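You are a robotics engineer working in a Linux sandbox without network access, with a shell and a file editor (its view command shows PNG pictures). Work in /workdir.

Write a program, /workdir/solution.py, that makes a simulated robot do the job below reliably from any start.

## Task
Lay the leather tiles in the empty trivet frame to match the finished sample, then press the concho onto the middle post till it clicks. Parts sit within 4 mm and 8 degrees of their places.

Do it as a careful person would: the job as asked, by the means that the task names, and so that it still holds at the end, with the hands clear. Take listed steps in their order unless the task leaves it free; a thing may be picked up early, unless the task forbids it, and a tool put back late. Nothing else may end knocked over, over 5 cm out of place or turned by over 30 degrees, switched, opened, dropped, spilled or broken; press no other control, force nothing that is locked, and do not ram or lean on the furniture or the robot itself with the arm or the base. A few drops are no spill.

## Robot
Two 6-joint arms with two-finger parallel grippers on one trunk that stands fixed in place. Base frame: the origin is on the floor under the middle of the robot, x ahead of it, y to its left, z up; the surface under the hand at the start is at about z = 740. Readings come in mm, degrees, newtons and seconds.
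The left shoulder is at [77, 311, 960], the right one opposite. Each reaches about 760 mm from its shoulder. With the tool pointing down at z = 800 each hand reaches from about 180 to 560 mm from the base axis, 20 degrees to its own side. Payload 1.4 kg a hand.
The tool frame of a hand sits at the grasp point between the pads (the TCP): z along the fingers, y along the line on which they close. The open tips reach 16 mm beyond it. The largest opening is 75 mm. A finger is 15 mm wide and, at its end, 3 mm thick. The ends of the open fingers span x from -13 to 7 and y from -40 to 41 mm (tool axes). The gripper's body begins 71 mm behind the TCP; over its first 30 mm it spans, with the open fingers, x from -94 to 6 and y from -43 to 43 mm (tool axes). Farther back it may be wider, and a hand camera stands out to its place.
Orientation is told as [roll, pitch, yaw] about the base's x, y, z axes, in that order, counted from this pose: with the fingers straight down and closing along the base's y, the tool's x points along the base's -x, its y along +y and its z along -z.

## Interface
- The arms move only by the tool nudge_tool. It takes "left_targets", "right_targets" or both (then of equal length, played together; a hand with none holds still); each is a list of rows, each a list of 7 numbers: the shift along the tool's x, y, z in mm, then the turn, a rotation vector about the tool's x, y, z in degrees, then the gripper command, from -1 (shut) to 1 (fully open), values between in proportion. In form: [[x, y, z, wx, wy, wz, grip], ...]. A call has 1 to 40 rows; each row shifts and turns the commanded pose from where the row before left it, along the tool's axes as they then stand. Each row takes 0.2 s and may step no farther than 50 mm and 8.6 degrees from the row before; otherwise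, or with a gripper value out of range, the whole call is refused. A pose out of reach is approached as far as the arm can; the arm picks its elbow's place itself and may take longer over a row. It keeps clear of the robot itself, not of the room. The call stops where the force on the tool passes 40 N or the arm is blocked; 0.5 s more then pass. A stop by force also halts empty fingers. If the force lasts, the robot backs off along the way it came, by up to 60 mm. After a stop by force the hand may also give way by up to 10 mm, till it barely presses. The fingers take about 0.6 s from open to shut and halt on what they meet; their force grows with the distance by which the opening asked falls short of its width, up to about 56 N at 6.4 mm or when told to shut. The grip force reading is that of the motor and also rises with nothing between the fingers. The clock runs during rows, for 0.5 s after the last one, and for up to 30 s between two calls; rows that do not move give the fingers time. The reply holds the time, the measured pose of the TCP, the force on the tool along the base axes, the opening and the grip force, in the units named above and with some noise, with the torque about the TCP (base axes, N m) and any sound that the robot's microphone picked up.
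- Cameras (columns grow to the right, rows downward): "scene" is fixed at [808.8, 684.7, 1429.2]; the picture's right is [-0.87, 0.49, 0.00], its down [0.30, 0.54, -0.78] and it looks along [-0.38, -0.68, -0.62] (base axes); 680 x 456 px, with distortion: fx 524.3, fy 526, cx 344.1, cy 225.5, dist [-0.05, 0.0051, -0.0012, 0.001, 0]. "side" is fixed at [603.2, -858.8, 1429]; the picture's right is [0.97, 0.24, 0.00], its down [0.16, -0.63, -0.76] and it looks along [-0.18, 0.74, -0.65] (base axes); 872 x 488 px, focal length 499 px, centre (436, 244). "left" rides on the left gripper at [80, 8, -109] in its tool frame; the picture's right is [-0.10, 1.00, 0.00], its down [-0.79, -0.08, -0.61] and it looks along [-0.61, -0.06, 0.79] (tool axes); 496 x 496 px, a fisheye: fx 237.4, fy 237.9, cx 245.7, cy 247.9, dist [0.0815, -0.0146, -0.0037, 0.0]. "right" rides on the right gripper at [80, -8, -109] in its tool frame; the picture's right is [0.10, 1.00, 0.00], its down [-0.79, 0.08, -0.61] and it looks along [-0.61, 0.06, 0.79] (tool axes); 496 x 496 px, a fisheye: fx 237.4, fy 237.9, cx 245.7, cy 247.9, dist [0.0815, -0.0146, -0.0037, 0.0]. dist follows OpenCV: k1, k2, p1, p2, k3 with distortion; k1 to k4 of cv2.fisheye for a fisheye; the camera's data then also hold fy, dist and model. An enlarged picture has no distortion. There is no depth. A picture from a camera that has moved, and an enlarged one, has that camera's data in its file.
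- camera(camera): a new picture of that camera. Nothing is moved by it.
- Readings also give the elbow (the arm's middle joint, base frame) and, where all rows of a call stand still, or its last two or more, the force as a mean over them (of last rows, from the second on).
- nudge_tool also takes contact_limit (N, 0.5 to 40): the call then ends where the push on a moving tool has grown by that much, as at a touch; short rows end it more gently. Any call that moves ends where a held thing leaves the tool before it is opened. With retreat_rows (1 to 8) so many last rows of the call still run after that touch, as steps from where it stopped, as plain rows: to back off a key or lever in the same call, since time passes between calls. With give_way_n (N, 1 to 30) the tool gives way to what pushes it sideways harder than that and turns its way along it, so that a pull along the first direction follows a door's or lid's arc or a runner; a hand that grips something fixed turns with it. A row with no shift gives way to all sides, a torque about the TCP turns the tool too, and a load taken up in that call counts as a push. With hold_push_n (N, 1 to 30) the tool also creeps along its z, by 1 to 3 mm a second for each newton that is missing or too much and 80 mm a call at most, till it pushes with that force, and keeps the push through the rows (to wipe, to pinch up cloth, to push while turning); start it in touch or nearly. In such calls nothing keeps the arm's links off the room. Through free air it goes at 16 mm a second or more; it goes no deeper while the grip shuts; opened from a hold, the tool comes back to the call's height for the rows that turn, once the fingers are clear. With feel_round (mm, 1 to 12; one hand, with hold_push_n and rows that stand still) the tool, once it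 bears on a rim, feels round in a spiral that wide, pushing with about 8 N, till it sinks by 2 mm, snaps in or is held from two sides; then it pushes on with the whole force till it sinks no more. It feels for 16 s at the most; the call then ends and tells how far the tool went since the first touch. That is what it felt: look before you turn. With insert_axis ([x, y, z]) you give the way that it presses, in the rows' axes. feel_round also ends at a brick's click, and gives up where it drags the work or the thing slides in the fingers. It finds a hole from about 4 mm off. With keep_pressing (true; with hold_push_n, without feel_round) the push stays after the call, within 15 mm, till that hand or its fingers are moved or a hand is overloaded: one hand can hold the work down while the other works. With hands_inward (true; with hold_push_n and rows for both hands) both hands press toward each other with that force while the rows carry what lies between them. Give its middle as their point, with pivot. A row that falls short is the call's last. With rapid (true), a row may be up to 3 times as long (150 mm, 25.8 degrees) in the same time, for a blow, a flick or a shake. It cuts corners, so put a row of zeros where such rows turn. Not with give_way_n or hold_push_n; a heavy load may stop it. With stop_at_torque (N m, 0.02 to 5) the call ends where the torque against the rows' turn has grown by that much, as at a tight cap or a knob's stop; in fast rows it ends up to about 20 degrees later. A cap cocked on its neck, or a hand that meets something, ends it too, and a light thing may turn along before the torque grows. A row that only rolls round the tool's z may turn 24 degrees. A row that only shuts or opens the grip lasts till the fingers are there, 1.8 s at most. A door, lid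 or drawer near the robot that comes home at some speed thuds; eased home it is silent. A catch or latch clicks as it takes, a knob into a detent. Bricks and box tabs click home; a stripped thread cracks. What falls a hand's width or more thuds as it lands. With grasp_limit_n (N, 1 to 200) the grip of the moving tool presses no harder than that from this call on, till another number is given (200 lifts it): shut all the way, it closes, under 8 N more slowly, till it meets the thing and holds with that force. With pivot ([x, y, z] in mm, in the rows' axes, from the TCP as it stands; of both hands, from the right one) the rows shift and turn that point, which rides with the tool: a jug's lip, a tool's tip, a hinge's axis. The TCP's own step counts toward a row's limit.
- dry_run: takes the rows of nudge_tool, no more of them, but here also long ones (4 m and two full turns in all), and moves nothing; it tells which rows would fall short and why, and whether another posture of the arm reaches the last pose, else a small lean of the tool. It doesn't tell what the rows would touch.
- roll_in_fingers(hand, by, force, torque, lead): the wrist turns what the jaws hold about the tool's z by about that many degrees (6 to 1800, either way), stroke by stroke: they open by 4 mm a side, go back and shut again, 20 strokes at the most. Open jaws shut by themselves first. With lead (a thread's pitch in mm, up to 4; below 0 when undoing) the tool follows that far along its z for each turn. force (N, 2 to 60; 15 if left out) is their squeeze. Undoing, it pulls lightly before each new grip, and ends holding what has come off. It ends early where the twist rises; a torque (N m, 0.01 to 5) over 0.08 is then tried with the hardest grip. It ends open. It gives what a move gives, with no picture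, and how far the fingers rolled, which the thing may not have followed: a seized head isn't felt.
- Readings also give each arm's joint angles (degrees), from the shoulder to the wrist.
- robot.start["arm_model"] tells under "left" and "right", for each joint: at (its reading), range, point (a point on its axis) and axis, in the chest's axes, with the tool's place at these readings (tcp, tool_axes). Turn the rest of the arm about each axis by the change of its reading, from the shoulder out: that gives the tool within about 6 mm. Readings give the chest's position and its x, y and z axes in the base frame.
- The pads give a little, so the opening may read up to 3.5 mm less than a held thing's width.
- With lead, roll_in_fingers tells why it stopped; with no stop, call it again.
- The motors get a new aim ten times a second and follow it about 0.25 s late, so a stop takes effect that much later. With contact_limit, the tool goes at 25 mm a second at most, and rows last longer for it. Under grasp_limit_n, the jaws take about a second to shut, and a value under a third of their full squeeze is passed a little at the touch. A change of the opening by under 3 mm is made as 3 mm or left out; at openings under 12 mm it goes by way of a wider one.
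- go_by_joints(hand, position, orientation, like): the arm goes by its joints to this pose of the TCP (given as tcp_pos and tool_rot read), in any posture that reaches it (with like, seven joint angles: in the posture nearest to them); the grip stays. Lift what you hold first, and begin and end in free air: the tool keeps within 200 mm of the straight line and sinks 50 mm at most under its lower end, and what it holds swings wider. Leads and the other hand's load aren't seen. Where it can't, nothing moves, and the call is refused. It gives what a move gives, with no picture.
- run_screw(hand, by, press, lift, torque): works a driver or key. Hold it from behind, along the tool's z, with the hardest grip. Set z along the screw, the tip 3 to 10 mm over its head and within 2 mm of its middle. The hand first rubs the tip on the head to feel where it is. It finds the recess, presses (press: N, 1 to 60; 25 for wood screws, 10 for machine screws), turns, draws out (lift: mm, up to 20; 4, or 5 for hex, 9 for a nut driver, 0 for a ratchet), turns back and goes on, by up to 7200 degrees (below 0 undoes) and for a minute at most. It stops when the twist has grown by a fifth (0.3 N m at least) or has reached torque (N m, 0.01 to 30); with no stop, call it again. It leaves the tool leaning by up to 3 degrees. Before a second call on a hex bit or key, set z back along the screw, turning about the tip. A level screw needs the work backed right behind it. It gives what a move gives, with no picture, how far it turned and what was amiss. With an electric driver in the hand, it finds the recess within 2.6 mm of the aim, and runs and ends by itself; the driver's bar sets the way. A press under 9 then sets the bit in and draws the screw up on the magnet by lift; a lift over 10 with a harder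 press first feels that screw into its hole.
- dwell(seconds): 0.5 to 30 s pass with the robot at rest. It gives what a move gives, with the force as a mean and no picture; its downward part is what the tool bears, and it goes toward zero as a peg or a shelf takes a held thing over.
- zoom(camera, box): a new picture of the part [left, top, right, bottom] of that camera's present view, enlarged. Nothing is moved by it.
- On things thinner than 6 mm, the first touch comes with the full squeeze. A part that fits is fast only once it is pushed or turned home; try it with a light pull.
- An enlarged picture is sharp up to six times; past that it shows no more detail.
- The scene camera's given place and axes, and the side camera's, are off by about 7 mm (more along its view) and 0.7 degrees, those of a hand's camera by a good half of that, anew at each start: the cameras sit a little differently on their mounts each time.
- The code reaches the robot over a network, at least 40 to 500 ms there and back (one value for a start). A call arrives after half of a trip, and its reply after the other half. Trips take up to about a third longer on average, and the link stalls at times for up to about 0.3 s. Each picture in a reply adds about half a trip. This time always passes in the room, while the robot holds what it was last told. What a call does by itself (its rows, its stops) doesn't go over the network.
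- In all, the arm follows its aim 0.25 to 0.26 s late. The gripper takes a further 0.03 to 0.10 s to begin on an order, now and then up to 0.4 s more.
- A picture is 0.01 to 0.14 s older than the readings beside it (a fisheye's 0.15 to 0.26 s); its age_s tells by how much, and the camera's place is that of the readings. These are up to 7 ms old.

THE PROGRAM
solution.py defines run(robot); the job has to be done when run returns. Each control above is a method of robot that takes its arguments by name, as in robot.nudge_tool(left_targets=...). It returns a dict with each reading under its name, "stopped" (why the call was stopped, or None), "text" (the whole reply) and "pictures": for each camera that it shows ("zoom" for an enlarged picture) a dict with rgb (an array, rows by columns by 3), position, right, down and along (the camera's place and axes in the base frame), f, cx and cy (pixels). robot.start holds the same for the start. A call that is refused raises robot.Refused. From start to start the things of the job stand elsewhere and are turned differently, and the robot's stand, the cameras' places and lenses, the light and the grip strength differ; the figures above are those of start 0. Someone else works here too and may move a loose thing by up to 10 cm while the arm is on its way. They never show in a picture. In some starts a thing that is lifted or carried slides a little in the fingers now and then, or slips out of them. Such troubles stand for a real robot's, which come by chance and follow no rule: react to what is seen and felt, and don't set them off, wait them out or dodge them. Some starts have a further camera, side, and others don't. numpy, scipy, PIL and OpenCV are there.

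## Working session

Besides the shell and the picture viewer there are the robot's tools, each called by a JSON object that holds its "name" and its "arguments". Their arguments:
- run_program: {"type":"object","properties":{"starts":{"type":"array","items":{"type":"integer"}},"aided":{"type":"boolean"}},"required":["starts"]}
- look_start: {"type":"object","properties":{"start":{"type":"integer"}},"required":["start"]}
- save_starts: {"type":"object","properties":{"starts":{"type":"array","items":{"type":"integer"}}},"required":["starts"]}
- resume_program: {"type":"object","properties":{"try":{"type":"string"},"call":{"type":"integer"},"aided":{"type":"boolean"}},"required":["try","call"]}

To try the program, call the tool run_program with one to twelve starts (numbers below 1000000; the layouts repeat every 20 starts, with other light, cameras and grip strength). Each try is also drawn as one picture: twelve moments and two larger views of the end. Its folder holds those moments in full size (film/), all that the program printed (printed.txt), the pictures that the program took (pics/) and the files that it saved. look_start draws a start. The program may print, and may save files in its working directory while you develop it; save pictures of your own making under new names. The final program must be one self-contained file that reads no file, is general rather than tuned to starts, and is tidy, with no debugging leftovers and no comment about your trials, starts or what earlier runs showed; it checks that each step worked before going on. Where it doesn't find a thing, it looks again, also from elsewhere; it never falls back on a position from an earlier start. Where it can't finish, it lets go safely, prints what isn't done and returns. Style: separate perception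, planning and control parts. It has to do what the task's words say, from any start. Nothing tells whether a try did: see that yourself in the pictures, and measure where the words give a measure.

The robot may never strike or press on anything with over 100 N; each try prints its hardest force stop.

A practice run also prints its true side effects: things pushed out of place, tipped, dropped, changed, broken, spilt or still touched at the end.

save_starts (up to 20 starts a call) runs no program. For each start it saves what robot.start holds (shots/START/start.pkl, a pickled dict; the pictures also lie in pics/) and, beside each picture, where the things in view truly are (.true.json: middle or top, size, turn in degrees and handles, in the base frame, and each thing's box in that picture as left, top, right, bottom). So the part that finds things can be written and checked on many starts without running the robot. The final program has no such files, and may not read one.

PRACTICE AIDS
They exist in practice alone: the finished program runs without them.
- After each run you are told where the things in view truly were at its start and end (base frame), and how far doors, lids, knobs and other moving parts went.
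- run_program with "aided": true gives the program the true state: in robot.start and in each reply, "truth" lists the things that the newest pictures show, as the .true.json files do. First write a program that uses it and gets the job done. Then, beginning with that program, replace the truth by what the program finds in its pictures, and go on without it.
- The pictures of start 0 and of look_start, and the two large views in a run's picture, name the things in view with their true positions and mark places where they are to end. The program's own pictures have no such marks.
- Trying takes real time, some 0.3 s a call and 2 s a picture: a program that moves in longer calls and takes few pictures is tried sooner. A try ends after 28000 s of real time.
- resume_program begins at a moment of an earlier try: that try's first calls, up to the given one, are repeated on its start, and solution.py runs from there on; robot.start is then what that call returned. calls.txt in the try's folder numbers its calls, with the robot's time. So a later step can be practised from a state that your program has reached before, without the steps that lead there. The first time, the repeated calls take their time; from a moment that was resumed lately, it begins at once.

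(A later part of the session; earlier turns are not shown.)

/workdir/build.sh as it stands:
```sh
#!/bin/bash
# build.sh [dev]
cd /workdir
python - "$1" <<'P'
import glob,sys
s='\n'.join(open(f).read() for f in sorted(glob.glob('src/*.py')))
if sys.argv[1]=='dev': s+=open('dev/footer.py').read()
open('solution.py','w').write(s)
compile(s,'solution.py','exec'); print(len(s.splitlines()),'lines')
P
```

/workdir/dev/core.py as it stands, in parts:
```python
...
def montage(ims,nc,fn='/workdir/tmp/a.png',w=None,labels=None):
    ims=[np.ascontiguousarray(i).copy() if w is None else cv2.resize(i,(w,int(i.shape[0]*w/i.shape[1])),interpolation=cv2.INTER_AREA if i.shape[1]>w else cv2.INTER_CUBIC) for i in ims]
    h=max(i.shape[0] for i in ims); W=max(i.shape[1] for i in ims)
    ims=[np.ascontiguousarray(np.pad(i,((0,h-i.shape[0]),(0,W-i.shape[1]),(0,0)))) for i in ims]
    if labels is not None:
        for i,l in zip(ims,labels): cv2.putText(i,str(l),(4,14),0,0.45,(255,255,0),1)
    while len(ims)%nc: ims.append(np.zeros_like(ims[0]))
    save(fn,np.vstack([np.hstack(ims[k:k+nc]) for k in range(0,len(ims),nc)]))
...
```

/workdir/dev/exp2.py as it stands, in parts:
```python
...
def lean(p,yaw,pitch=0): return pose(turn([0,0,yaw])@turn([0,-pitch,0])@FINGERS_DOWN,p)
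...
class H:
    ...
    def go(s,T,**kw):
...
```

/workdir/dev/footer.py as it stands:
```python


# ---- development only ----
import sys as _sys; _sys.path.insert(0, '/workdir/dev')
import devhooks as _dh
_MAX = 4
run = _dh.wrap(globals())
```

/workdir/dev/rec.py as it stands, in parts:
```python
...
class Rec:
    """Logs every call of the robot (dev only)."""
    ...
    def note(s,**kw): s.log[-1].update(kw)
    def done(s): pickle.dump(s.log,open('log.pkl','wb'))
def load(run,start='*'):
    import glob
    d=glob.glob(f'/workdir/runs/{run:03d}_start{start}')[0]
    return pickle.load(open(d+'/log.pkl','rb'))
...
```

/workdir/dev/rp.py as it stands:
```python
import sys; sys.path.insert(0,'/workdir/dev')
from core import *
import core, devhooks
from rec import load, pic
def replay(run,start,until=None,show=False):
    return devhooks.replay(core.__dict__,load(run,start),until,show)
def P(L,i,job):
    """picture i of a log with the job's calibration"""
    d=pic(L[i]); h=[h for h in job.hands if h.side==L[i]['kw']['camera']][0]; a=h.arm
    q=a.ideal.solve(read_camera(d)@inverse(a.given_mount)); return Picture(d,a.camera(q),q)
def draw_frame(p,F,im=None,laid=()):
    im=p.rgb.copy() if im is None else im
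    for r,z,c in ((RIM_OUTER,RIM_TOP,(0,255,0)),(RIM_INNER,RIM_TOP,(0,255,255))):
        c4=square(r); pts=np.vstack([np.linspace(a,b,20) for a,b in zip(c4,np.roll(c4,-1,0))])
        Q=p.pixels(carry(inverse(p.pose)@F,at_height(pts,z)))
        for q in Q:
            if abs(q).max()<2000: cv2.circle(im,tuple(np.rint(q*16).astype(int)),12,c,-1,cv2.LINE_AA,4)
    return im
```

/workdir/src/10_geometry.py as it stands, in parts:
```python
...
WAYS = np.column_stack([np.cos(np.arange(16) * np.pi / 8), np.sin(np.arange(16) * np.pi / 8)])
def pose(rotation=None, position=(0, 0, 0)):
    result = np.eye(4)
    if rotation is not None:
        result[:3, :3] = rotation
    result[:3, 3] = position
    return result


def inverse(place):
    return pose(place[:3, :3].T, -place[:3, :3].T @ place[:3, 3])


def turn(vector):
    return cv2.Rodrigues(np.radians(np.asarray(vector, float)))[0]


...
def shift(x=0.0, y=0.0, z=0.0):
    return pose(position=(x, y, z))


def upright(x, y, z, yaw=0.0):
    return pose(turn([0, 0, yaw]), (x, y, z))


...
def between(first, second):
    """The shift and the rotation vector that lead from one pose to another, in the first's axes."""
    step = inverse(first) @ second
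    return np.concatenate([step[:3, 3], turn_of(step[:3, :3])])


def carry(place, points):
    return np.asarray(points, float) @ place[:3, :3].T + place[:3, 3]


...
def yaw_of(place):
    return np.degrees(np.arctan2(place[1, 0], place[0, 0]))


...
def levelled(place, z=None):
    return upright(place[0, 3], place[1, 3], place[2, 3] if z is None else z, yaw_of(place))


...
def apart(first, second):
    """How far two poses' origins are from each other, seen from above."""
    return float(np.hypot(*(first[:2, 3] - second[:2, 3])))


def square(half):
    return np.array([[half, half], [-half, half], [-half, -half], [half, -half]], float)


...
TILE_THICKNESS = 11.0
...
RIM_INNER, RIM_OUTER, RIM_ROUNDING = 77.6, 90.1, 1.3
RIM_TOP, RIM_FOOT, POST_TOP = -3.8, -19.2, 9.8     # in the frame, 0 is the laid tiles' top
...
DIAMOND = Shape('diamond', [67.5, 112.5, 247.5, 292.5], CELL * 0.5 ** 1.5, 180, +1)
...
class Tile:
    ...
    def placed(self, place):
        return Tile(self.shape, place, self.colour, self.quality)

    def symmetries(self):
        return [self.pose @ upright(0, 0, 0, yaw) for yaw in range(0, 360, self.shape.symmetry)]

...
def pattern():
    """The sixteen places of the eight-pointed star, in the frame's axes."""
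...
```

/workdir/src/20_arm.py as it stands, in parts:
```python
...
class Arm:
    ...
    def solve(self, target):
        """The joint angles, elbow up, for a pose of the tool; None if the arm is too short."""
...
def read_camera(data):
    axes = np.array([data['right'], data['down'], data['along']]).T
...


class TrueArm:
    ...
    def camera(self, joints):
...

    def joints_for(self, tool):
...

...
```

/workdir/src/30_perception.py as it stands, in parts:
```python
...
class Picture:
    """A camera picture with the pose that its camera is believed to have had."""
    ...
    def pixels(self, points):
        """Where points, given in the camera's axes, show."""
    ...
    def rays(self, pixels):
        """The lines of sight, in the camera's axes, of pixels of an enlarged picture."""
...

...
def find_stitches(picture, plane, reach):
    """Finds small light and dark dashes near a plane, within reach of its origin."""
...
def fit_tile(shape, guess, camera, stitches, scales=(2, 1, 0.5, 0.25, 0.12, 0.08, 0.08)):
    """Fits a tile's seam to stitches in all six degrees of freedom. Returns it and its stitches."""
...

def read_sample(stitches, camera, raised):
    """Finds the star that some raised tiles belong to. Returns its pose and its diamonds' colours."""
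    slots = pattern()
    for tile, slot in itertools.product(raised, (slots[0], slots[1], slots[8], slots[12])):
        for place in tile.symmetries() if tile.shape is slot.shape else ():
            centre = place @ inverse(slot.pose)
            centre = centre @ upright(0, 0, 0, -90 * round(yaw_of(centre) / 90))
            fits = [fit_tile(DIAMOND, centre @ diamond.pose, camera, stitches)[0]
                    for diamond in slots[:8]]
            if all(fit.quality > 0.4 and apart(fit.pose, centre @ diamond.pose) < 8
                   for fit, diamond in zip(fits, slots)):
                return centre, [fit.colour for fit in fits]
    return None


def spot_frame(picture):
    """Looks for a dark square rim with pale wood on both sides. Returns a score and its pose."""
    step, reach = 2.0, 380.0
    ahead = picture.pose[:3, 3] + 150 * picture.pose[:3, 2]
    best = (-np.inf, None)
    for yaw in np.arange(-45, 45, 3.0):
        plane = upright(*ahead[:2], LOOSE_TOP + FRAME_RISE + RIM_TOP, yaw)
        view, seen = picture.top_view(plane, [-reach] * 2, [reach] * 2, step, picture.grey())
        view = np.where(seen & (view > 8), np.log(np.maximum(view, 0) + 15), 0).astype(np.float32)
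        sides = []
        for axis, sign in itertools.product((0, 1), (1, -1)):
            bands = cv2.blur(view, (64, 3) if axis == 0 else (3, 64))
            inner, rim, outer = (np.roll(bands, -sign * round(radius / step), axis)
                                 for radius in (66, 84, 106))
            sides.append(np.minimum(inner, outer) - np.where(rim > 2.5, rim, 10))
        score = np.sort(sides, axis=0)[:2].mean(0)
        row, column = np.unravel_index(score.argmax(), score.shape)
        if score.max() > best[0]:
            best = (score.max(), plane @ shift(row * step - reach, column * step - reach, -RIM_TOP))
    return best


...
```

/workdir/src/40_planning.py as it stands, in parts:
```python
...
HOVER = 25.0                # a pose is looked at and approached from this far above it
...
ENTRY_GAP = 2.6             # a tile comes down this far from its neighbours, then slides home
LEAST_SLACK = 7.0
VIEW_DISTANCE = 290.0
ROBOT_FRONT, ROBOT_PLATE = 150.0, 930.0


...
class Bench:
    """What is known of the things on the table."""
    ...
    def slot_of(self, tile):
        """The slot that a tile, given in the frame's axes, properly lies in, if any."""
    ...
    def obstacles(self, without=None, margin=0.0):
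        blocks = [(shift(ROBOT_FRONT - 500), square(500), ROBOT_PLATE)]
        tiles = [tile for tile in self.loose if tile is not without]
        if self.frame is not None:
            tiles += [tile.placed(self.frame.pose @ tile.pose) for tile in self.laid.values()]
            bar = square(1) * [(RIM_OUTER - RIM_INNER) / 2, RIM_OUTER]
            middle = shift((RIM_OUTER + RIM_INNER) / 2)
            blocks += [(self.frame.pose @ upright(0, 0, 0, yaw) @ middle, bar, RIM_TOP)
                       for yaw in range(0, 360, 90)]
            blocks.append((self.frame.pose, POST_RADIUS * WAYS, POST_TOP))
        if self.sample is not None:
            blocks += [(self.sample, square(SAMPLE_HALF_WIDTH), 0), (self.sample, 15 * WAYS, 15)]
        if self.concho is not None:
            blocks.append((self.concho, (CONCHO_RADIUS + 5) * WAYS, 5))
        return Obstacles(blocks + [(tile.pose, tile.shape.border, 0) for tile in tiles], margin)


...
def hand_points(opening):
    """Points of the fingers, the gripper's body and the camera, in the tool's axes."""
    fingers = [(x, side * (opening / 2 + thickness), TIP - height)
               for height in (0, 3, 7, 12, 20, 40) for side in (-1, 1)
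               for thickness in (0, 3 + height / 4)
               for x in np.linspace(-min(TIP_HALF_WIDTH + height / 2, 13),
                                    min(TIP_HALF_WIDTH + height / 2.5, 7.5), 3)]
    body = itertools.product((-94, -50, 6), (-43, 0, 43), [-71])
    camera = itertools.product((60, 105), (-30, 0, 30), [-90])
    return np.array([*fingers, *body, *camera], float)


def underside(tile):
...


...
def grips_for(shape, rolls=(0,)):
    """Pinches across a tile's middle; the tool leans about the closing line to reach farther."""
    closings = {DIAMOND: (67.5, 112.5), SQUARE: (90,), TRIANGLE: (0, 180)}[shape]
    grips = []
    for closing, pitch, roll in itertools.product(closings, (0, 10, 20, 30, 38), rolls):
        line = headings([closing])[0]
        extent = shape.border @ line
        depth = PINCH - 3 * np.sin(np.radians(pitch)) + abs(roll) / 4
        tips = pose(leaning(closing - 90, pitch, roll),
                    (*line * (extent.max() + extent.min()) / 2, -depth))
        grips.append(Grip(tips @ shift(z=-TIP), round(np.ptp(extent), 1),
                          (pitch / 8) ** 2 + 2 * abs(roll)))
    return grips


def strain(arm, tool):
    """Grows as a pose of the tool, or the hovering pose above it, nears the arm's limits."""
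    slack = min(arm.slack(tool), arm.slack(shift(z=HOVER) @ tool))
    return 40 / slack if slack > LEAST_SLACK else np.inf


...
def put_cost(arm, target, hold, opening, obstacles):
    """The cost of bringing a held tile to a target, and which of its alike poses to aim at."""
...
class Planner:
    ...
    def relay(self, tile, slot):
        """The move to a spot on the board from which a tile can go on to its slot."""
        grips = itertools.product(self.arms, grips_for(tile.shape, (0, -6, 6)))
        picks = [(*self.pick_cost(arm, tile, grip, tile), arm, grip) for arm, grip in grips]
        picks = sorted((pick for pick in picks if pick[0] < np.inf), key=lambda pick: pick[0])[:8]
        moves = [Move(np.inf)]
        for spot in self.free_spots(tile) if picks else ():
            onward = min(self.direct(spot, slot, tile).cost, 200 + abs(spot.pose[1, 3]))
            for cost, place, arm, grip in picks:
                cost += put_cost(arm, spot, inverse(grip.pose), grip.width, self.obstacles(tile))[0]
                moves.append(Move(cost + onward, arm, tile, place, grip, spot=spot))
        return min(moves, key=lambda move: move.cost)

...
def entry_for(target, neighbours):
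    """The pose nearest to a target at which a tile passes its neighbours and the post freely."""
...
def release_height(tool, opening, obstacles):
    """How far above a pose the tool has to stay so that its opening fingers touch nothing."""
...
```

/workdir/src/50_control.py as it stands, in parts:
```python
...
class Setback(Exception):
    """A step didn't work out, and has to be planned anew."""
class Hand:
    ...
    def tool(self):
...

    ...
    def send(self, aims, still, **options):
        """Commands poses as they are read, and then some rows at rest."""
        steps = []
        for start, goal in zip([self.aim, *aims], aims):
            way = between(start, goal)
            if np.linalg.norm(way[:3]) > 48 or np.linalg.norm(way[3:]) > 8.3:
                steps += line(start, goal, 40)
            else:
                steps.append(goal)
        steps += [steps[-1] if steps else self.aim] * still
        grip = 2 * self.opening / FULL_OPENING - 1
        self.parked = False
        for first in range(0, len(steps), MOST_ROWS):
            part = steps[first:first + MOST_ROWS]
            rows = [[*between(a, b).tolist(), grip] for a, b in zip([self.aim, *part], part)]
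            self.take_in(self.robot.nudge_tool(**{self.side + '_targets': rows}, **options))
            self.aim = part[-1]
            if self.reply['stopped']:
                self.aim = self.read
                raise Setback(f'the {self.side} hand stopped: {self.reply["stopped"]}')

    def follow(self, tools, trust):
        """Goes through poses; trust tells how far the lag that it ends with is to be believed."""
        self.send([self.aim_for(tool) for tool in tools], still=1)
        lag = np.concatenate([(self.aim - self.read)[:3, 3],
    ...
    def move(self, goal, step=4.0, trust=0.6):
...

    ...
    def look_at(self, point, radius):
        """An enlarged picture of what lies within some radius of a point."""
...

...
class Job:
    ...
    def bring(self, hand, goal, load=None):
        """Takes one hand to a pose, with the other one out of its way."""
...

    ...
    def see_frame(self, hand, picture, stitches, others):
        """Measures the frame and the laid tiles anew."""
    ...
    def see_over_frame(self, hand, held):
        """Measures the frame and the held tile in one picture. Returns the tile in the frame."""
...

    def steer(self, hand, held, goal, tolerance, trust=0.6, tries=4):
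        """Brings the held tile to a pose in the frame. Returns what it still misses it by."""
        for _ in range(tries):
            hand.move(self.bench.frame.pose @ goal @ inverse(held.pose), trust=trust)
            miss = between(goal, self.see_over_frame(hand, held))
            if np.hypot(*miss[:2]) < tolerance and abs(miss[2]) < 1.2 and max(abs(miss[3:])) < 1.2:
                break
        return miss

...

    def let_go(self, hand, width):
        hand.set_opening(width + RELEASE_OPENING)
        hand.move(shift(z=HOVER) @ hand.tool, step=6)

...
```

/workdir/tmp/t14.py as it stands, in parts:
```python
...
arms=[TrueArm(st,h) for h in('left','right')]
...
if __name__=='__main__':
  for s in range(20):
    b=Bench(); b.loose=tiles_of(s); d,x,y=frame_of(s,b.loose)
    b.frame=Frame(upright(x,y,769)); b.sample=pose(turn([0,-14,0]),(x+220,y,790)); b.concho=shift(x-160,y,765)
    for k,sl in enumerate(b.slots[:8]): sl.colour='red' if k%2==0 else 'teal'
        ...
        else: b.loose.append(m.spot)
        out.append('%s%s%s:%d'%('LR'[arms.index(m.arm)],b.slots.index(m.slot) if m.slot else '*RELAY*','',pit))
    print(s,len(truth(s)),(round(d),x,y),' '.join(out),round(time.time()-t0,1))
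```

```bash
cd /workdir && cat > tmp/t16.py <<'E'
import sys; sys.path.insert(0,'/workdir/dev')
from rp import *
st=pickle.load(open('shots/0/start.pkl','rb'))
ims=[]
for k in ('scene','side'):
    d=st['pictures'][k]; p=Picture(d,read_camera(d)); im=cv2.resize(p.rgb,None,fx=2,fy=2,interpolation=cv2.INTER_CUBIC)
    im=np.clip(255*(im/255.)**0.6,0,255).astype(np.uint8)
    for (x,z),c in (((150,900),(255,0,0)),((110,850),(0,255,0)),((110,900),(0,0,255))):
        for y in range(-400,401,50):
            q=p.pixels(carry(inverse(p.pose),np.array([x,y,z],float)))*2+0.5; cv2.circle(im,tuple(np.rint(q).astype(int)),2,c,-1)
    ims.append(im)
montage([ims[0][0:500,650:1360],ims[1][0:750,300:1010]],2)
E
python tmp/t16.py
```

```text
(no output)
```

View /workdir/tmp/a.png

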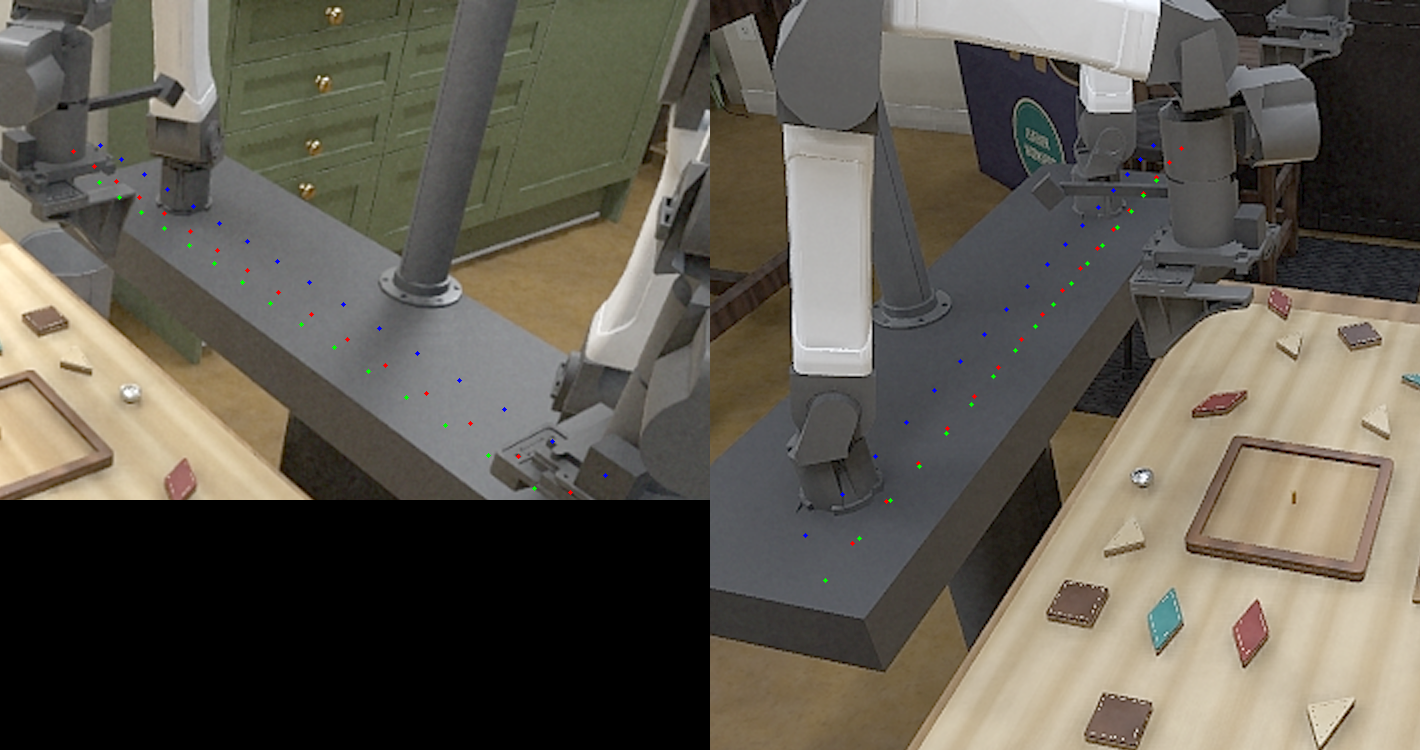

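```bash
cd /workdir && cat >> tmp/t16.py <<'E'
def ray(k,u,v):
    d=st['pictures'][k]; p=Picture(d,read_camera(d)); r=p.pose[:3,:3]@p.rays(np.array([[u/2,v/2]]))[0]; return p.pose[:3,3],r
for name,a,b in (('top',(650+300,372),(865-410,618)),('bottom',(650+290,410),(885-410,670))):
    o1,r1=ray('scene',*a); o2,r2=ray('side',*b)
    t=np.linalg.solve(np.array([[r1[0],-r2[0]],[r1[2],-r2[2]]]),(o2-o1)[[0,2]]); print(name,o1+t[0]*r1,o2+t[1]*r2, r1[0]/r1[2], r2[0]/r2[2])
o,r=ray('side',838-410,487); print('base',o+r*(-300-o[1])/r[1])
o,r=ray('scene',650+186,205); print('base',o+r*(-300-o[1])/r[1])
o,r=ray('scene',650+422,292); print('col',o+r*(0-o[1])/r[1])
E
python tmp/t16.py
```

```text
top [155.04  55.27 837.12] [ 155.04 -419.78  837.12] 1.104170936801283 0.7571788248314134
bottom [183.54  78.95 815.58] [ 183.54 -448.45  815.58] 1.0189807369991175 0.6841416953267851
base [  60.19 -300.    854.8 ]
base [  40.67 -300.    842.77]
col [-67.21   0.   837.66]
```

```bash
cd /workdir && cat > solution.py <<'E'
import sys; sys.path.insert(0,'/workdir/dev')
from exp2 import *
def run(robot):
    robot=Rec(robot)
    try: work(robot)
    finally: robot.done()
def work(robot):
    l=H(robot,'left'); l.go(lean([230,500,1000],0))
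    x=H(robot,'right')
    for p,yaw in (([300,-150,960],0),([330,-150,900],100),([300,-150,830],100)):
        x.go(lean(p,yaw)); robot.camera(camera='right'); robot.note(h='right')
    first=True
    for y in (-300,-100):
        for rel in (0,30,60,80,100,-80):
            az=np.degrees(np.arctan2(y+300,150)); yaw=az+rel
            x.go(lean([330,y,860],yaw),still=0)
            P=[lean([330,y,775],yaw)]+[lean([X,y,775],yaw) for X in range(280,140,-5)]
            rows=[[*map(float,between(a,b)),1] for a,b in zip([x.aim]+P,P)]
            r=robot.dry_run(right_targets=rows)
            print(y,round(yaw),r['text'][:330 if first else 200].replace('\n',' | ')); first=False
E
```

```text
(no output)
```

{"name": "run_program", "arguments": {"starts": [3], "aided": true}}

```text
start 3: the program ran to its end; ended at 38 s after 31 calls; force stops 0; side effects: none; picture: runs/011_start3/film.png
truly, at the start (base frame, mm): leather diamond tile middle [391.0, 373.0, 754.0], turned 147.0 degrees; leather diamond tile middle [300.0, -237.0, 754.0], turned 46.0 degrees; leather diamond tile middle [299.0, -152.0, 754.0], turned 175.0 degrees; leather diamond tile middle [487.0, 160.0, 754.0], turned 45.0 degrees; leather diamond tile middle [238.0, 307.0, 754.0], turned 105.0 degrees; leather diamond tile middle [441.0, -237.0, 754.0], turned 86.0 degrees; leather diamond tile middle [376.0, 141.0, 754.0], turned -52.0 degrees; leather diamond tile middle [215.0, -305.0, 754.0], turned -84.0 degrees; leather triangle tile middle [371.0, 283.0, 754.0], turned -99.0 degrees; leather triangle tile middle [469.0, 252.0, 754.0], turned 82.0 degrees; leather triangle tile middle [363.0, -389.0, 754.0], turned -164.0 degrees; leather triangle tile middle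 [450.0, -359.0, 754.0], turned -29.0 degrees; leather square tile middle [536.0, 362.0, 754.0], turned 14.0 degrees; leather square tile middle [275.0, 152.0, 754.0], turned 47.0 degrees; leather square tile middle [445.0, -147.0, 754.0], turned -179.0 degrees; leather square tile middle [290.0, -355.0, 754.0], turned -77.0 degrees
truly, at the end (base frame, mm): leather diamond tile middle [391.0, 373.0, 754.0], turned 147.0 degrees; leather diamond tile middle [300.0, -237.0, 754.0], turned 46.0 degrees; leather diamond tile middle [299.0, -152.0, 754.0], turned 175.0 degrees; leather diamond tile middle [487.0, 160.0, 754.0], turned 45.0 degrees; leather diamond tile middle [238.0, 307.0, 754.0], turned 105.0 degrees; leather diamond tile middle [441.0, -237.0, 754.0], turned 86.0 degrees; leather diamond tile middle [376.0, 141.0, 754.0], turned -52.0 degrees; leather diamond tile middle [215.0, -305.0, 754.0], turned -84.0 degrees; leather triangle tile middle [371.0, 283.0, 754.0], turned -99.0 degrees; leather triangle tile middle [469.0, 252.0, 754.0], turned 82.0 degrees; leather triangle tile middle [363.0, -389.0, 754.0], turned -164.0 degrees; leather triangle tile middle [450.0, -359.0, 754.0], turned -29.0 degrees; leather square tile middle [536.0, 362.0, 754.0], turned 14.0 degrees; leather square tile middle [275.0, 152.0, 754.0], turned 47.0 degrees; leather square tile middle [445.0, -147.0, 754.0], turned -179.0 degrees; leather square tile middle [290.0, -355.0, 754.0], turned -77.0 degrees
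ld fall short: row 18, 19, 20, 21, 22, 23, 24, 25, 26, 27, 28, 29 (row 18: the arm would meet the robot's body; short by 5.0 mm and 0.0 degrees; no clear posture reaches the last pose from here)
-300 30 right hand would fall short: row 19, 20, 21, 22, 23, 24, 25, 26, 27, 28, 29 (row 19: the arm would meet the robot's body; short by 5.0 mm and 0.0 degrees; no clear posture reaches the last pose from h
-300 60 right hand would fall short: row 15, 16, 17, 18, 19, 20, 21, 22, 23, 24, 25, 26, 27, 28, 29 (row 15: the arm would meet the robot's body; short by 6.0 mm and 0.0 degrees; no clear posture reaches the 
-300 80 right hand would fall short: row 14, 15, 16, 17, 18, 19, 20, 21, 22, 23, 24, 25, 26, 27, 28, 29 (row 14: the arm would meet the robot's body; short by 6.0 mm and 0.0 degrees; no clear posture reaches 
-300 100 right hand would fall short: row 11, 12, 13, 14, 15, 16, 17, 18, 19, 20, 21, 22, 23, 24, 25, 26, 27, 28, 29 (row 11: the arm would meet the robot's body; short by 7.0 mm and 0.0 degrees; no clear post
-300 -80 right hand would fall short: row 14, 15, 16, 17, 18, 19, 20, 21, 22, 23, 24, 25, 26, 27, 28, 29 (row 14: the arm would meet the robot's body; short by 6.0 mm and 0.0 degrees; no clear posture reaches 
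-100 53 right hand would fall short: row 16, 17, 18, 19, 20, 21, 22, 23, 24, 25, 26, 27, 28, 29 (row 16: the arm would meet the robot's body; short by 7.0 mm and 0.0 degrees; no clear posture reaches the last
-100 83 right hand would fall short: row 14, 15, 16, 17, 18, 19, 20, 21, 22, 23, 24, 25, 26, 27, 28, 29 (row 14: the arm would meet the robot's body; short by 7.0 mm and 0.0 degrees; no clear posture reaches 
-100 113 right hand would fall short: row 8, 9, 10, 11, 12, 13, 14, 15, 16, 17, 18, 19, 20, 21, 22, 23, 24, 25, 26, 27, 28, 29 (row 8: the arm would meet the robot's body; short by 7.0 mm and 0.0 degrees; no c
-100 133 right hand would fall short: row 5, 6, 7, 8, 9, 10, 11, 12, 13, 14, 15, 16, 17, 18, 19, 20, 21, 22, 23, 24, 25, 26, 27, 28, 29 (row 5: the arm would meet the robot's body; short by 8.0 mm and 0.0 degr
-100 153 right hand would fall short: row 4, 5, 6, 7, 8, 9, 10, 11, 12, 13, 14, 15, 16, 17, 18, 19, 20, 21, 22, 23, 24, 25, 26, 27, 28, 29 (row 4: the arm would meet the robot's body; short by 6.0 mm and 0.0 d
-100 -27 right hand would fall short: row 19, 20, 21, 22, 23, 24, 25, 26, 27, 28, 29 (row 19: the arm would meet the robot's body; short by 3.0 mm and 0.0 degrees; no clear posture reaches the last pose from h
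```

```bash
cd /workdir && python - <<'E'
s=open('src/40_planning.py').read()
s=s.replace("ROBOT_FRONT, ROBOT_PLATE = 150.0, 930.0\n","""ROBOT = [(shift(-325), square(500), 857), (shift(60, 300), 48 * WAYS, 1000),
         (shift(60, -300), 48 * WAYS, 1000)]      # the plate and the arms' feet on it
CROSSING = 230.0            # no hand goes farther than this onto the other one's side
""")
s=s.replace("blocks = [(shift(ROBOT_FRONT - 500), square(500), ROBOT_PLATE)]","blocks = list(ROBOT)")
s=s.replace("""    body = itertools.product((-94, -50, 6), (-43, 0, 43), [-71])
    camera = itertools.product((60, 105), (-30, 0, 30), [-90])
    return np.array([*fingers, *body, *camera], float)""","""    body = itertools.product((-94, -50, 6), (-43, 0, 43), (-71, -85))
    camera = itertools.product((70, 100), (-25, 0, 25), [-95])
    return np.array([*fingers, *body, *camera], float)""")
s=s.replace("itertools.product(closings, (0, 10, 20, 30, 38), rolls)","itertools.product(closings, PITCHES, rolls)")
s=s.replace("PINCH - 3 * np.sin(np.radians(pitch))","PINCH - 3 * abs(np.sin(np.radians(pitch)))")
s=s.replace("LEAST_SLACK = 7.0\n","PITCHES = (-30, -15, 0, 10, 20, 30, 38)\nLEAST_SLACK = 7.0\n")
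s=s.replace("""    return 40 / slack if slack > LEAST_SLACK else np.inf""","""    crossing = -tool[1, 3] * np.sign(arm.ideal.base[1])
    return 40 / slack if slack > LEAST_SLACK and crossing < CROSSING else np.inf""")
s=s.replace("grips_for(tile.shape, (0, -6, 6))","grips_for(tile.shape, (0, -5, 5, -10, 10))")
open('src/40_planning.py','w').write(s)
s=open('src/30_perception.py').read()
a=s.index('def read_sample'); b=s.index('def spot_frame')
s=s[:a]+'''def read_sample(stitches, camera, raised):
    """Finds the pattern that some raised tiles belong to. Returns its pose and its tiles' colours."""
    slots = pattern()
    for tile, slot in itertools.product(raised, (slots[0], slots[1], slots[8], slots[12])):
        for place in tile.symmetries() if tile.shape is slot.shape else ():
            centre = place @ inverse(slot.pose)
            centre = centre @ upright(0, 0, 0, -90 * round(yaw_of(centre) / 90))
            fits = [fit_tile(other.shape, centre @ other.pose, camera, stitches)[0] for other in slots]
            found = [fit.quality > 0.45 and apart(fit.pose, centre @ other.pose) < 8
                     for fit, other in zip(fits, slots)]
            if all(found[:8]) and sum(found[8:]) >= 5:
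                return centre, [fit.colour for fit in fits]
    return None


'''+s[b:]
open('src/30_perception.py','w').write(s)
s=open('tmp/t14.py').read()
s=s.replace("  for s in range(20):","  for s,off in itertools.product(range(20),(-19,19)):")
s=s.replace("    b.frame=Frame","    x+=off\n    for t in b.loose: t.pose=shift(off)@t.pose\n    b.frame=Frame")
s=s.replace("out.append('%s%s%s:%d'","if pit>25 or not m.slot: out.append('%s%s%s:%d'").replace("print(s,len","print(s,off,len")
open('tmp/t14.py','w').write(s)
E
python tmp/t14.py
```

```text
0 -19 16 (49, 456, -105) L6:38 L8:30 1.7
0 19 16 (49, 494, -105) L4:30 L*RELAY*:39 L8:38 R12:30 1.9
1 -19 16 (47, 456, 45)  1.8
1 19 16 (47, 494, 45) R7:30 L11:30 1.7
2 -19 16 (58, 406, -65)  1.9
2 19 16 (58, 444, -65)  1.8
3 -19 16 (22, 356, -5) STUCK [('diamond', array([ 196., -305.]))] 2.4
3 19 16 (22, 394, -5)  2.0
4 -19 16 (38, 456, -85) L12:38 STUCK [('diamond', array([ 196., -405.]))] 2.1
4 19 16 (38, 494, -85) L4:30 L*RELAY*:0 R0:30 2.0
5 -19 16 (37, 406, -85) L8:30 R12:30 1.9
5 19 16 (37, 444, -85) L8:38 R12:38 1.8
6 -19 16 (38, 456, -45)  1.8
6 19 16 (38, 494, -45) L0:30 L8:30 1.7
7 -19 16 (32, 456, -95) L*RELAY*:0 STUCK [('diamond', array([ 196., -405.]))] 2.5
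7 19 16 (32, 494, -95) R0:30 L1:30 L4:30 L*RELAY*:0 2.1
8 -19 16 (22, 406, 45)  1.9
8 19 16 (22, 444, 45) R12:30 L*RELAY*:5 2.2
9 -19 16 (39, 456, -15)  1.8
9 19 16 (39, 494, -15) L0:30 R12:30 1.7
10 -19 16 (17, 356, -105)  1.9
10 19 16 (17, 394, -105) L13:30 1.9
11 -19 16 (42, 406, -25)  1.9
11 19 16 (42, 444, -25) L12:30 1.9
12 -19 16 (43, 456, 25) R12:30 STUCK [('diamond', array([ 196., -255.]))] 2.2
12 19 16 (43, 494, 25) R7:30 R13:30 L*RELAY*:10 L12:30 2.0
13 -19 16 (48, 406, -15) STUCK [('diamond', array([ 196., -305.]))] 2.3
13 19 16 (48, 444, -15)  1.9
14 -19 16 (49, 456, 55) L13:30 STUCK [('diamond', array([ 196., -205.]))] 2.1
14 19 16 (49, 494, 55) L11:30 L13:38 1.6
15 -19 16 (38, 456, 45)  1.7
15 19 16 (38, 494, 45) L6:30 L11:30 1.6
16 -19 16 (48, 456, -65) L0:30 1.7
16 19 16 (48, 494, -65) L0:38 L1:30 R8:30 R15:38 1.6
17 -19 16 (54, 406, 45)  1.9
17 19 16 (54, 444, 45) R12:30 R13:30 1.8
18 -19 16 (31, 456, 5)  1.8
18 19 16 (31, 494, 5) R12:38 L15:30 1.7
19 -19 16 (38, 456, -75) L6:30 L*RELAY*:5 2.1
19 19 16 (38, 494, -75) L0:30 L6:38 L*RELAY*:18 1.8
```

```bash
cd /workdir && cat > tmp/t17.py <<'E'
import sys; sys.path.insert(0,'/workdir/tmp')
from t14 import *
b=Bench(); t=Tile(DIAMOND,upright(196,-305,760,-84)); arm=arms[1]
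ob=b.obstacles()
for g in grips_for(DIAMOND,(0,-5,5,-10,10)):
    for pl in t.symmetries():
        T=pl@g.pose; q=arm.joints_for(T)
        pts=carry(T,hand_points(44.6)); gaps=(ob.planes[...,:3]@pts.T+ob.planes[...,3:]).max(1).min(1)
        if gaps.min()>-3 and q is not None: print(T[:3,2],T[:3,0],q.round(),gaps,strain(arm,T))
E
python tmp/t17.py
```

```text
[-0.39  0.35 -0.85] [-0.41  0.76  0.5 ] [-24.  35. 132.  43.  81.  32.] [ -1.91 524.47  65.09] 1.0199764326221588
[-0.39  0.35 -0.85] [ 0.41 -0.76 -0.5 ] [ -11.   17.  146.   45.   74. -136.] [ -2.22 514.92  47.44] inf
[-0.37  0.5  -0.79] [ 0.38 -0.69 -0.62] [ -19.   21.  143.   49.   70. -146.] [ -2.76 534.83  48.24] inf
[-0.44  0.45 -0.78] [ 0.38 -0.69 -0.62] [ -16.   23.  140.   51.   72. -144.] [ -1.49 531.21  56.08] inf
```

```bash
cd /workdir && python - <<'E'
s=open('src/40_planning.py').read()
a=s.index('ROBOT = ['); b=s.index('CROSSING =')
s=s[:a]+"""ROBOT = [(pose(turn([0, 90, 0]), (175, 0, 825)), square(1) * [32, 500], 0),     # its plate
         (shift(60, 300), 48 * WAYS, 1000), (shift(60, -300), 48 * WAYS, 1000)]  # the arms' feet
"""+s[b:]
open('src/40_planning.py','w').write(s)
s=open('tmp/t14.py').read()
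s=s.replace("(-19,19)","(-19,)").replace("pit>25","pit>12 and m.tile.pose[0,3]<230")
open('tmp/t14.py','w').write(s)
E
python tmp/t14.py | grep -E 'STUCK|RELAY|:'
```

```text
3 -19 16 (22, 356, -5) R*RELAY*:31 2.6
4 -19 16 (38, 456, -85) R*RELAY*:31 R10:15 L12:38 2.2
7 -19 16 (32, 456, -95) R*RELAY*:31 R10:15 L*RELAY*:0 2.5
10 -19 16 (17, 356, -105) R10:15 1.9
12 -19 16 (43, 456, 25) R*RELAY*:31 2.1
13 -19 16 (48, 406, -15) L2:15 R*RELAY*:31 2.3
14 -19 16 (49, 456, 55) R*RELAY*:31 2.0
17 -19 16 (54, 406, 45) L4:15 2.0
19 -19 16 (38, 456, -75) L*RELAY*:5 2.3
```

```bash
cd /workdir && cat > tmp/t18.py <<'E'
import sys; sys.path.insert(0,'/workdir/dev')
from rp import *
L=load(10,3)
for i in range(285,293):
    l=L[i]
    if l['name']=='nudge_tool': print(i,l['r']['stopped'],'|',l['r']['text'][:400].replace('\n',' | '))
print([k for k in L[287]['r']])
E
python tmp/t18.py; sed -n '/^\[284\] TAKE/,/^\[292\] TAKE/p' runs/010_start3/trace.txt;  tail -32 runs/010_start3/trace.txt | cut -c1-120; sed -n 85,90p runs/010_start3/calls.txt | cut -c1-300
```

```text
285 None | clock: 452.1 | left_tcp_pos: [210.2, -307.8, 810.6] | left_tool_rot: [2.9, -40.5, -109.0] | left_contact_force: [1.1, -2.9, -0.7] | left_ft_torque: [0.04, 0.01, 0.05] | left_gripper_width: 45.1 | left_finger_force: 0.0 | left_joint angles: [72.7, 68.9, 0.0, 41.7, 33.4, 69.9, -28.7] | left_elbow: [138.9, 46.0, 1055.0] | right_tcp_pos: [247.7, -506.5, 1003.2] | right_tool_rot: [-2.1, -4.2, 1.1] | right_contact_force: [-0
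287 None | clock: 453.7 | left_tcp_pos: [210.1, -310.1, 799.6] | left_tool_rot: [3.2, -41.2, -109.2] | left_contact_force: [-0.6, 0.6, 0.2] | left_ft_torque: [0.0, -0.02, -0.04] | left_gripper_width: 45.1 | left_finger_force: 0.0 | left_joint angles: [72.7, 69.4, 0.0, 43.6, 30.2, 69.7, -28.5] | left_elbow: [139.1, 44.9, 1053.0] | left hand out of reach, approached as far as the arm can: row 4 (row 4: the arm would meet the ro
289 None | clock: 454.8 | left_tcp_pos: [210.1, -310.1, 799.6] | left_tool_rot: [3.2, -41.2, -109.2] | left_contact_force: [-0.2, 2.1, 0.1] | left_ft_torque: [0.01, 0.01, 0.0] | left_gripper_width: 45.1 | left_finger_force: 0.1 | left_joint angles: [72.7, 69.4, 0.0, 43.6, 30.2, 69.7, -28.5] | left_elbow: [139.1, 44.9, 1053.0] | right_tcp_pos: [247.7, -506.5, 1003.2] | right_tool_rot: [-2.2, -4.2, 1.1] | right_contact_force: [0.8,
291 None | clock: 456.0 | left_tcp_pos: [210.1, -310.1, 799.6] | left_tool_rot: [3.2, -41.2, -109.2] | left_contact_force: [0.2, 1.4, -0.8] | left_ft_torque: [-0.01, -0.01, 0.01] | left_gripper_width: 45.1 | left_finger_force: 0.1 | left_joint angles: [72.7, 69.4, 0.0, 43.6, 30.2, 69.7, -28.5] | left_elbow: [139.1, 44.9, 1053.0] | right_tcp_pos: [247.7, -506.5, 1003.2] | right_tool_rot: [-2.2, -4.2, 1.1] | right_contact_force: [0
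['stopped', 'text', 'clock', 'left_tcp_pos', 'left_tool_rot', 'left_contact_force', 'left_ft_torque', 'left_gripper_width', 'left_finger_force', 'left_joint angles', 'left_elbow', 'left hand out of reach, approached as far as the arm can', 'right_tcp_pos', 'right_tool_rot', 'right_contact_force', 'right_ft_torque', 'right_gripper_width', 'right_finger_force', 'right_joint angles', 'right_elbow', "left joints allow a turn about the tool's z of", 'chest position', 'chest axes', 'truth', 'pictures']
[284] TAKE left diamond teal 199 -309 761 pitch 38 slot 4 cost 38
[286]   tile 198.2 -309.7 762.6 tilt 0.5 q 0.93 d 0.7 -1.1 2.1 0.1 -0.4 0.0 tips -2.0 0.6 22.3
[288]   tile 198.3 -310.0 762.7 tilt 0.5 q 0.93 d 0.3 0.0 0.1 0.1 -0.1 0.1 tips -0.1 0.4 11.1
[290]   tile 198.3 -309.7 762.9 tilt 0.4 q 0.93 d -0.3 0.1 0.1 -0.0 0.2 -0.1 tips 0.2 0.3 11.0
[292]   tile 198.2 -310.0 762.7 tilt 0.5 q 0.93 d 0.3 -0.1 -0.1 -0.0 -0.1 0.1 tips -0.0 0.5 11.1
[292] SETBACK the fingers do not get to the tile
[292] TAKE right diamond red 284 -156 760 pitch 0 slot 7 cost 7
[326]   tile 523.6 357.6 759.8 tilt 0.4 q 1.00 d -0.2 0.5 0.5 -0.0 0.1 -0.0 tips -0.3 -0.5 -5.9
[327]   held w 43.4 of 43.8 F 16.5
[329]   frame 359.9 -9.0 768.0 d -0.6 -0.4 -0.5 0.2 -0.0 0.0 [ 25  37 129  42] 118
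[331]   frame 359.8 -9.0 767.7 d -0.1 -0.1 -0.4 0.1 0.0 -0.0 [ 45  38 125  41] 124
[331]  steer z 14.0 miss 0.7 0.5 0.4 -0.2 -0.2 -0.1
[333]   frame 359.2 -10.2 768.2 d -0.6 -1.1 0.6 -0.1 -0.0 -0.1 [ 28  40 123  17] 116
[333]  steer z 8.7 miss -1.0 -0.3 -0.9 0.1 0.0 -0.1
[335]   frame 358.7 -10.0 768.2 d -0.4 0.1 -0.1 0.1 0.0 -0.2 [ 47  59 123  16] 124
[337]   frame 358.9 -10.4 768.2 d 0.2 -0.3 0.0 -0.1 -0.1 -0.0 [ 38  50 123  18] 121
[339]   frame 358.6 -9.8 768.0 d -0.3 0.5 -0.1 0.2 0.1 0.3 [ 26  78 123  13] 122
[341]   frame 358.6 -10.6 768.4 d -0.0 -0.8 0.4 -0.1 -0.2 -0.3 [ 45  84 123  12] 118
[341]  steer z 8.7 miss -0.7 -0.8 -1.0 -0.2 0.2 0.3
[343]   frame 358.7 -10.3 767.9 d 0.1 0.2 -0.5 0.0 0.1 0.0 [ 44  77 123  14] 118
[345]   frame 358.9 -10.1 768.0 d 0.1 0.2 0.1 -0.0 -0.1 0.1 [ 40  80 124  10] 124
[345]  steer z 6.8 miss 1.1 0.3 0.6 -0.2 -0.0 0.3
[348]   frame 358.9 -9.7 768.6 d 0.0 0.4 0.6 0.1 0.1 -0.0 [65 42 71 52] 163
[348] LAID 0.0 -1.0 0.4
[348] TAKE left diamond teal 199 -309 761 pitch 38 slot 4 cost 47
[350]   tile 199.1 -309.0 760.4 tilt 0.3 q 0.93 d -0.0 0.4 -0.2 -0.2 -0.1 -0.0 tips -2.1 -1.3 25.3
[352]   tile 199.7 -309.0 760.8 tilt 0.4 q 0.93 d 0.1 0.6 0.5 0.3 0.0 0.1 tips 0.1 -0.4 7.0
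[354]   tile 199.8 -308.9 760.8 tilt 0.4 q 0.93 d -0.1 0.0 -0.0 0.0 0.0 0.1 tips 0.2 -0.4 6.9
[356]   tile 199.8 -308.6 760.9 tilt 0.4 q 0.93 d -0.3 0.0 0.1 0.0 0.1 -0.1 tips 0.4 -0.5 6.8
[358]   tile 199.7 -308.7 761.0 tilt 0.4 q 0.93 d 0.1 -0.1 0.0 -0.0 -0.0 0.0 tips 0.3 -0.4 6.8
[358] SETBACK the fingers do not get to the tile
[358] TAKE left diamond teal 199 -308 761 pitch 38 slot 4 cost 41
[360]   tile 198.3 -309.0 759.8 tilt 0.3 q 0.93 d 0.5 -1.2 -0.7 -0.2 -0.1 -0.1 tips -0.0 0.6 27.7
[362]   tile 198.9 -309.0 760.5 tilt 0.3 q 0.93 d 0.1 0.6 0.6 0.0 -0.0 0.1 tips -0.8 0.3 5.1
[364]   tile 198.7 -308.6 760.1 tilt 0.2 q 0.93 d -0.4 -0.1 -0.4 0.1 0.1 -0.1 tips 1.8 0.8 7.6
[366]   tile 198.7 -308.3 760.4 tilt 0.2 q 0.93 d -0.3 -0.0 0.3 0.0 0.1 -0.1 tips 1.1 0.5 4.9
[368]   tile 198.5 -308.9 760.2 tilt 0.3 q 0.93 d 0.5 -0.2 -0.2 0.0 -0.1 0.1 tips 0.6 0.7 5.0
[370]   tile 198.6 -308.4 760.4 tilt 0.2 q 0.93 d -0.4 0.1 0.2 -0.0 0.1 -0.2 tips 0.9 0.6 4.7
[370] SETBACK the fingers do not get to the tile
85 138.3 s nudge_tool
86 138.3 s zoom
87 144.7 s nudge_tool
88 148.1 s nudge_tool
89 148.2 s zoom
90 150.1 s nudge_tool
```

```bash
cd /workdir && python - <<'E'
s=open('src/50_control.py').read()
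s=s.replace('''                raise Setback(f'the {self.side} hand stopped: {self.reply["stopped"]}')
''','''                raise Setback(f'the {self.side} hand stopped: {self.reply["stopped"]}')
            if any('out of reach' in key for key in self.reply):
                self.aim = self.read
                raise Setback(f'the {self.side} hand fell short')
''')
a=s.index('    def steer('); b=s.index('    def let_go(')
s=s[:a]+'''    def steer(self, hand, held, goal, tolerance, trust=0.6):
        """Brings the held tile to a pose in the frame. Returns what it still misses it by."""
        for _ in range(5):
            hand.move(self.bench.frame.pose @ goal @ inverse(held.pose), trust=trust)
            miss = between(goal, self.see_over_frame(hand, held))
            if np.hypot(*miss[:2]) < tolerance and abs(miss[2]) < 1.2 and max(abs(miss[3:])) < 1.2:
                break
        return miss

    def lay(self, hand, held, slot, width):
        """Lowers a tile beside its place, slides it home over the rim and lets it sink."""
        bench, frame = self.bench, self.bench.frame
        target = slot.placed(frame.pose @ slot.pose)
        cost, place = put_cost(hand.arm, target, held.pose, width, bench.obstacles())
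        if cost == np.inf:
            raise Setback('the slot is out of reach')
        target = slot.placed(inverse(frame.pose) @ place)
        entry = entry_for(target, bench.laid.values())
        self.bring(hand, frame.pose @ shift(z=HOVER) @ entry @ inverse(held.pose), underside(held))
        self.see_over_frame(hand, held)
        entry = entry_for(target, bench.laid.values())
        self.steer(hand, held, shift(z=TILE_THICKNESS + 3) @ entry, 1.3)
        sliding = shift(z=TILE_THICKNESS + 0.6 * RIM_TOP)
        if self.steer(hand, held, sliding @ entry, 2.5, trust=0.4)[2] > 1.5:
            raise Setback('the tile does not get between its neighbours')
        self.steer(hand, held, sliding @ target.pose, 0.8)
        rise = release_height(frame.pose @ target.pose @ inverse(held.pose), width,
                              bench.obstacles(margin=1.2))
        if self.steer(hand, held, shift(z=rise) @ target.pose, 1.2, trust=0.4)[2] > 1.5:
            raise Setback('the tile does not sink into the frame')
        self.let_go(hand, width)
        picture = hand.look_at(carry(frame.pose, target.pose[:3, 3]), 100)
        stitches = find_stitches(picture, frame.pose, RIM_OUTER + 10)
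        tile = fit_tile(held.shape, frame.pose @ target.pose, picture.pose, stitches)[0]
        self.see_frame(hand, picture, stitches, [tile])
        tile = tile.placed(inverse(frame.pose) @ tile.pose)
        if tile.quality < 0.5 or bench.slot_of(tile) is not slot:
            raise Setback('the tile does not lie in its place')
        bench.laid[slot] = tile.placed(levelled(tile.pose, 0))

'''+s[b:]
open('src/50_control.py','w').write(s)
E
./build.sh dev
cat > dev/sm.py <<'E'
"""short summary of traces: sm.py RUN"""
import sys,glob,re
for d in sorted(glob.glob(f'/workdir/runs/{int(sys.argv[1]):03d}_start*')):
    try: T=open(d+'/trace.txt').read().splitlines()
    except Exception: print(d,'no trace'); continue
    out=[];cur=''
    for l in T:
        m=re.match(r'\[(\d+)\] +(.*)',l)
        if not m: continue
        i,t=m.groups(); w=t.split()
        if w[0]=='TAKE': cur=f"{w[1][0].upper()}{w[w.index('slot')+1]}/{w[w.index('pitch')+1]}"; i0=int(i)
        elif w[0]=='LAID': out.append(f"{cur}({(int(i)-i0)//2};{(float(w[1])**2+float(w[2])**2)**.5:.1f})")
        elif w[0]=='SETBACK': out.append(f"\n   !![{i}] {cur} {t[8:110]}\n  ")
        elif w[0] in('CONCHO','PRESS','FINAL','NOTE'): out.append(f"\n   [{i}] {t[:150]}")
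    print(d.split('/')[-1],' '.join(out))
E
```

```text
1511 lines
```

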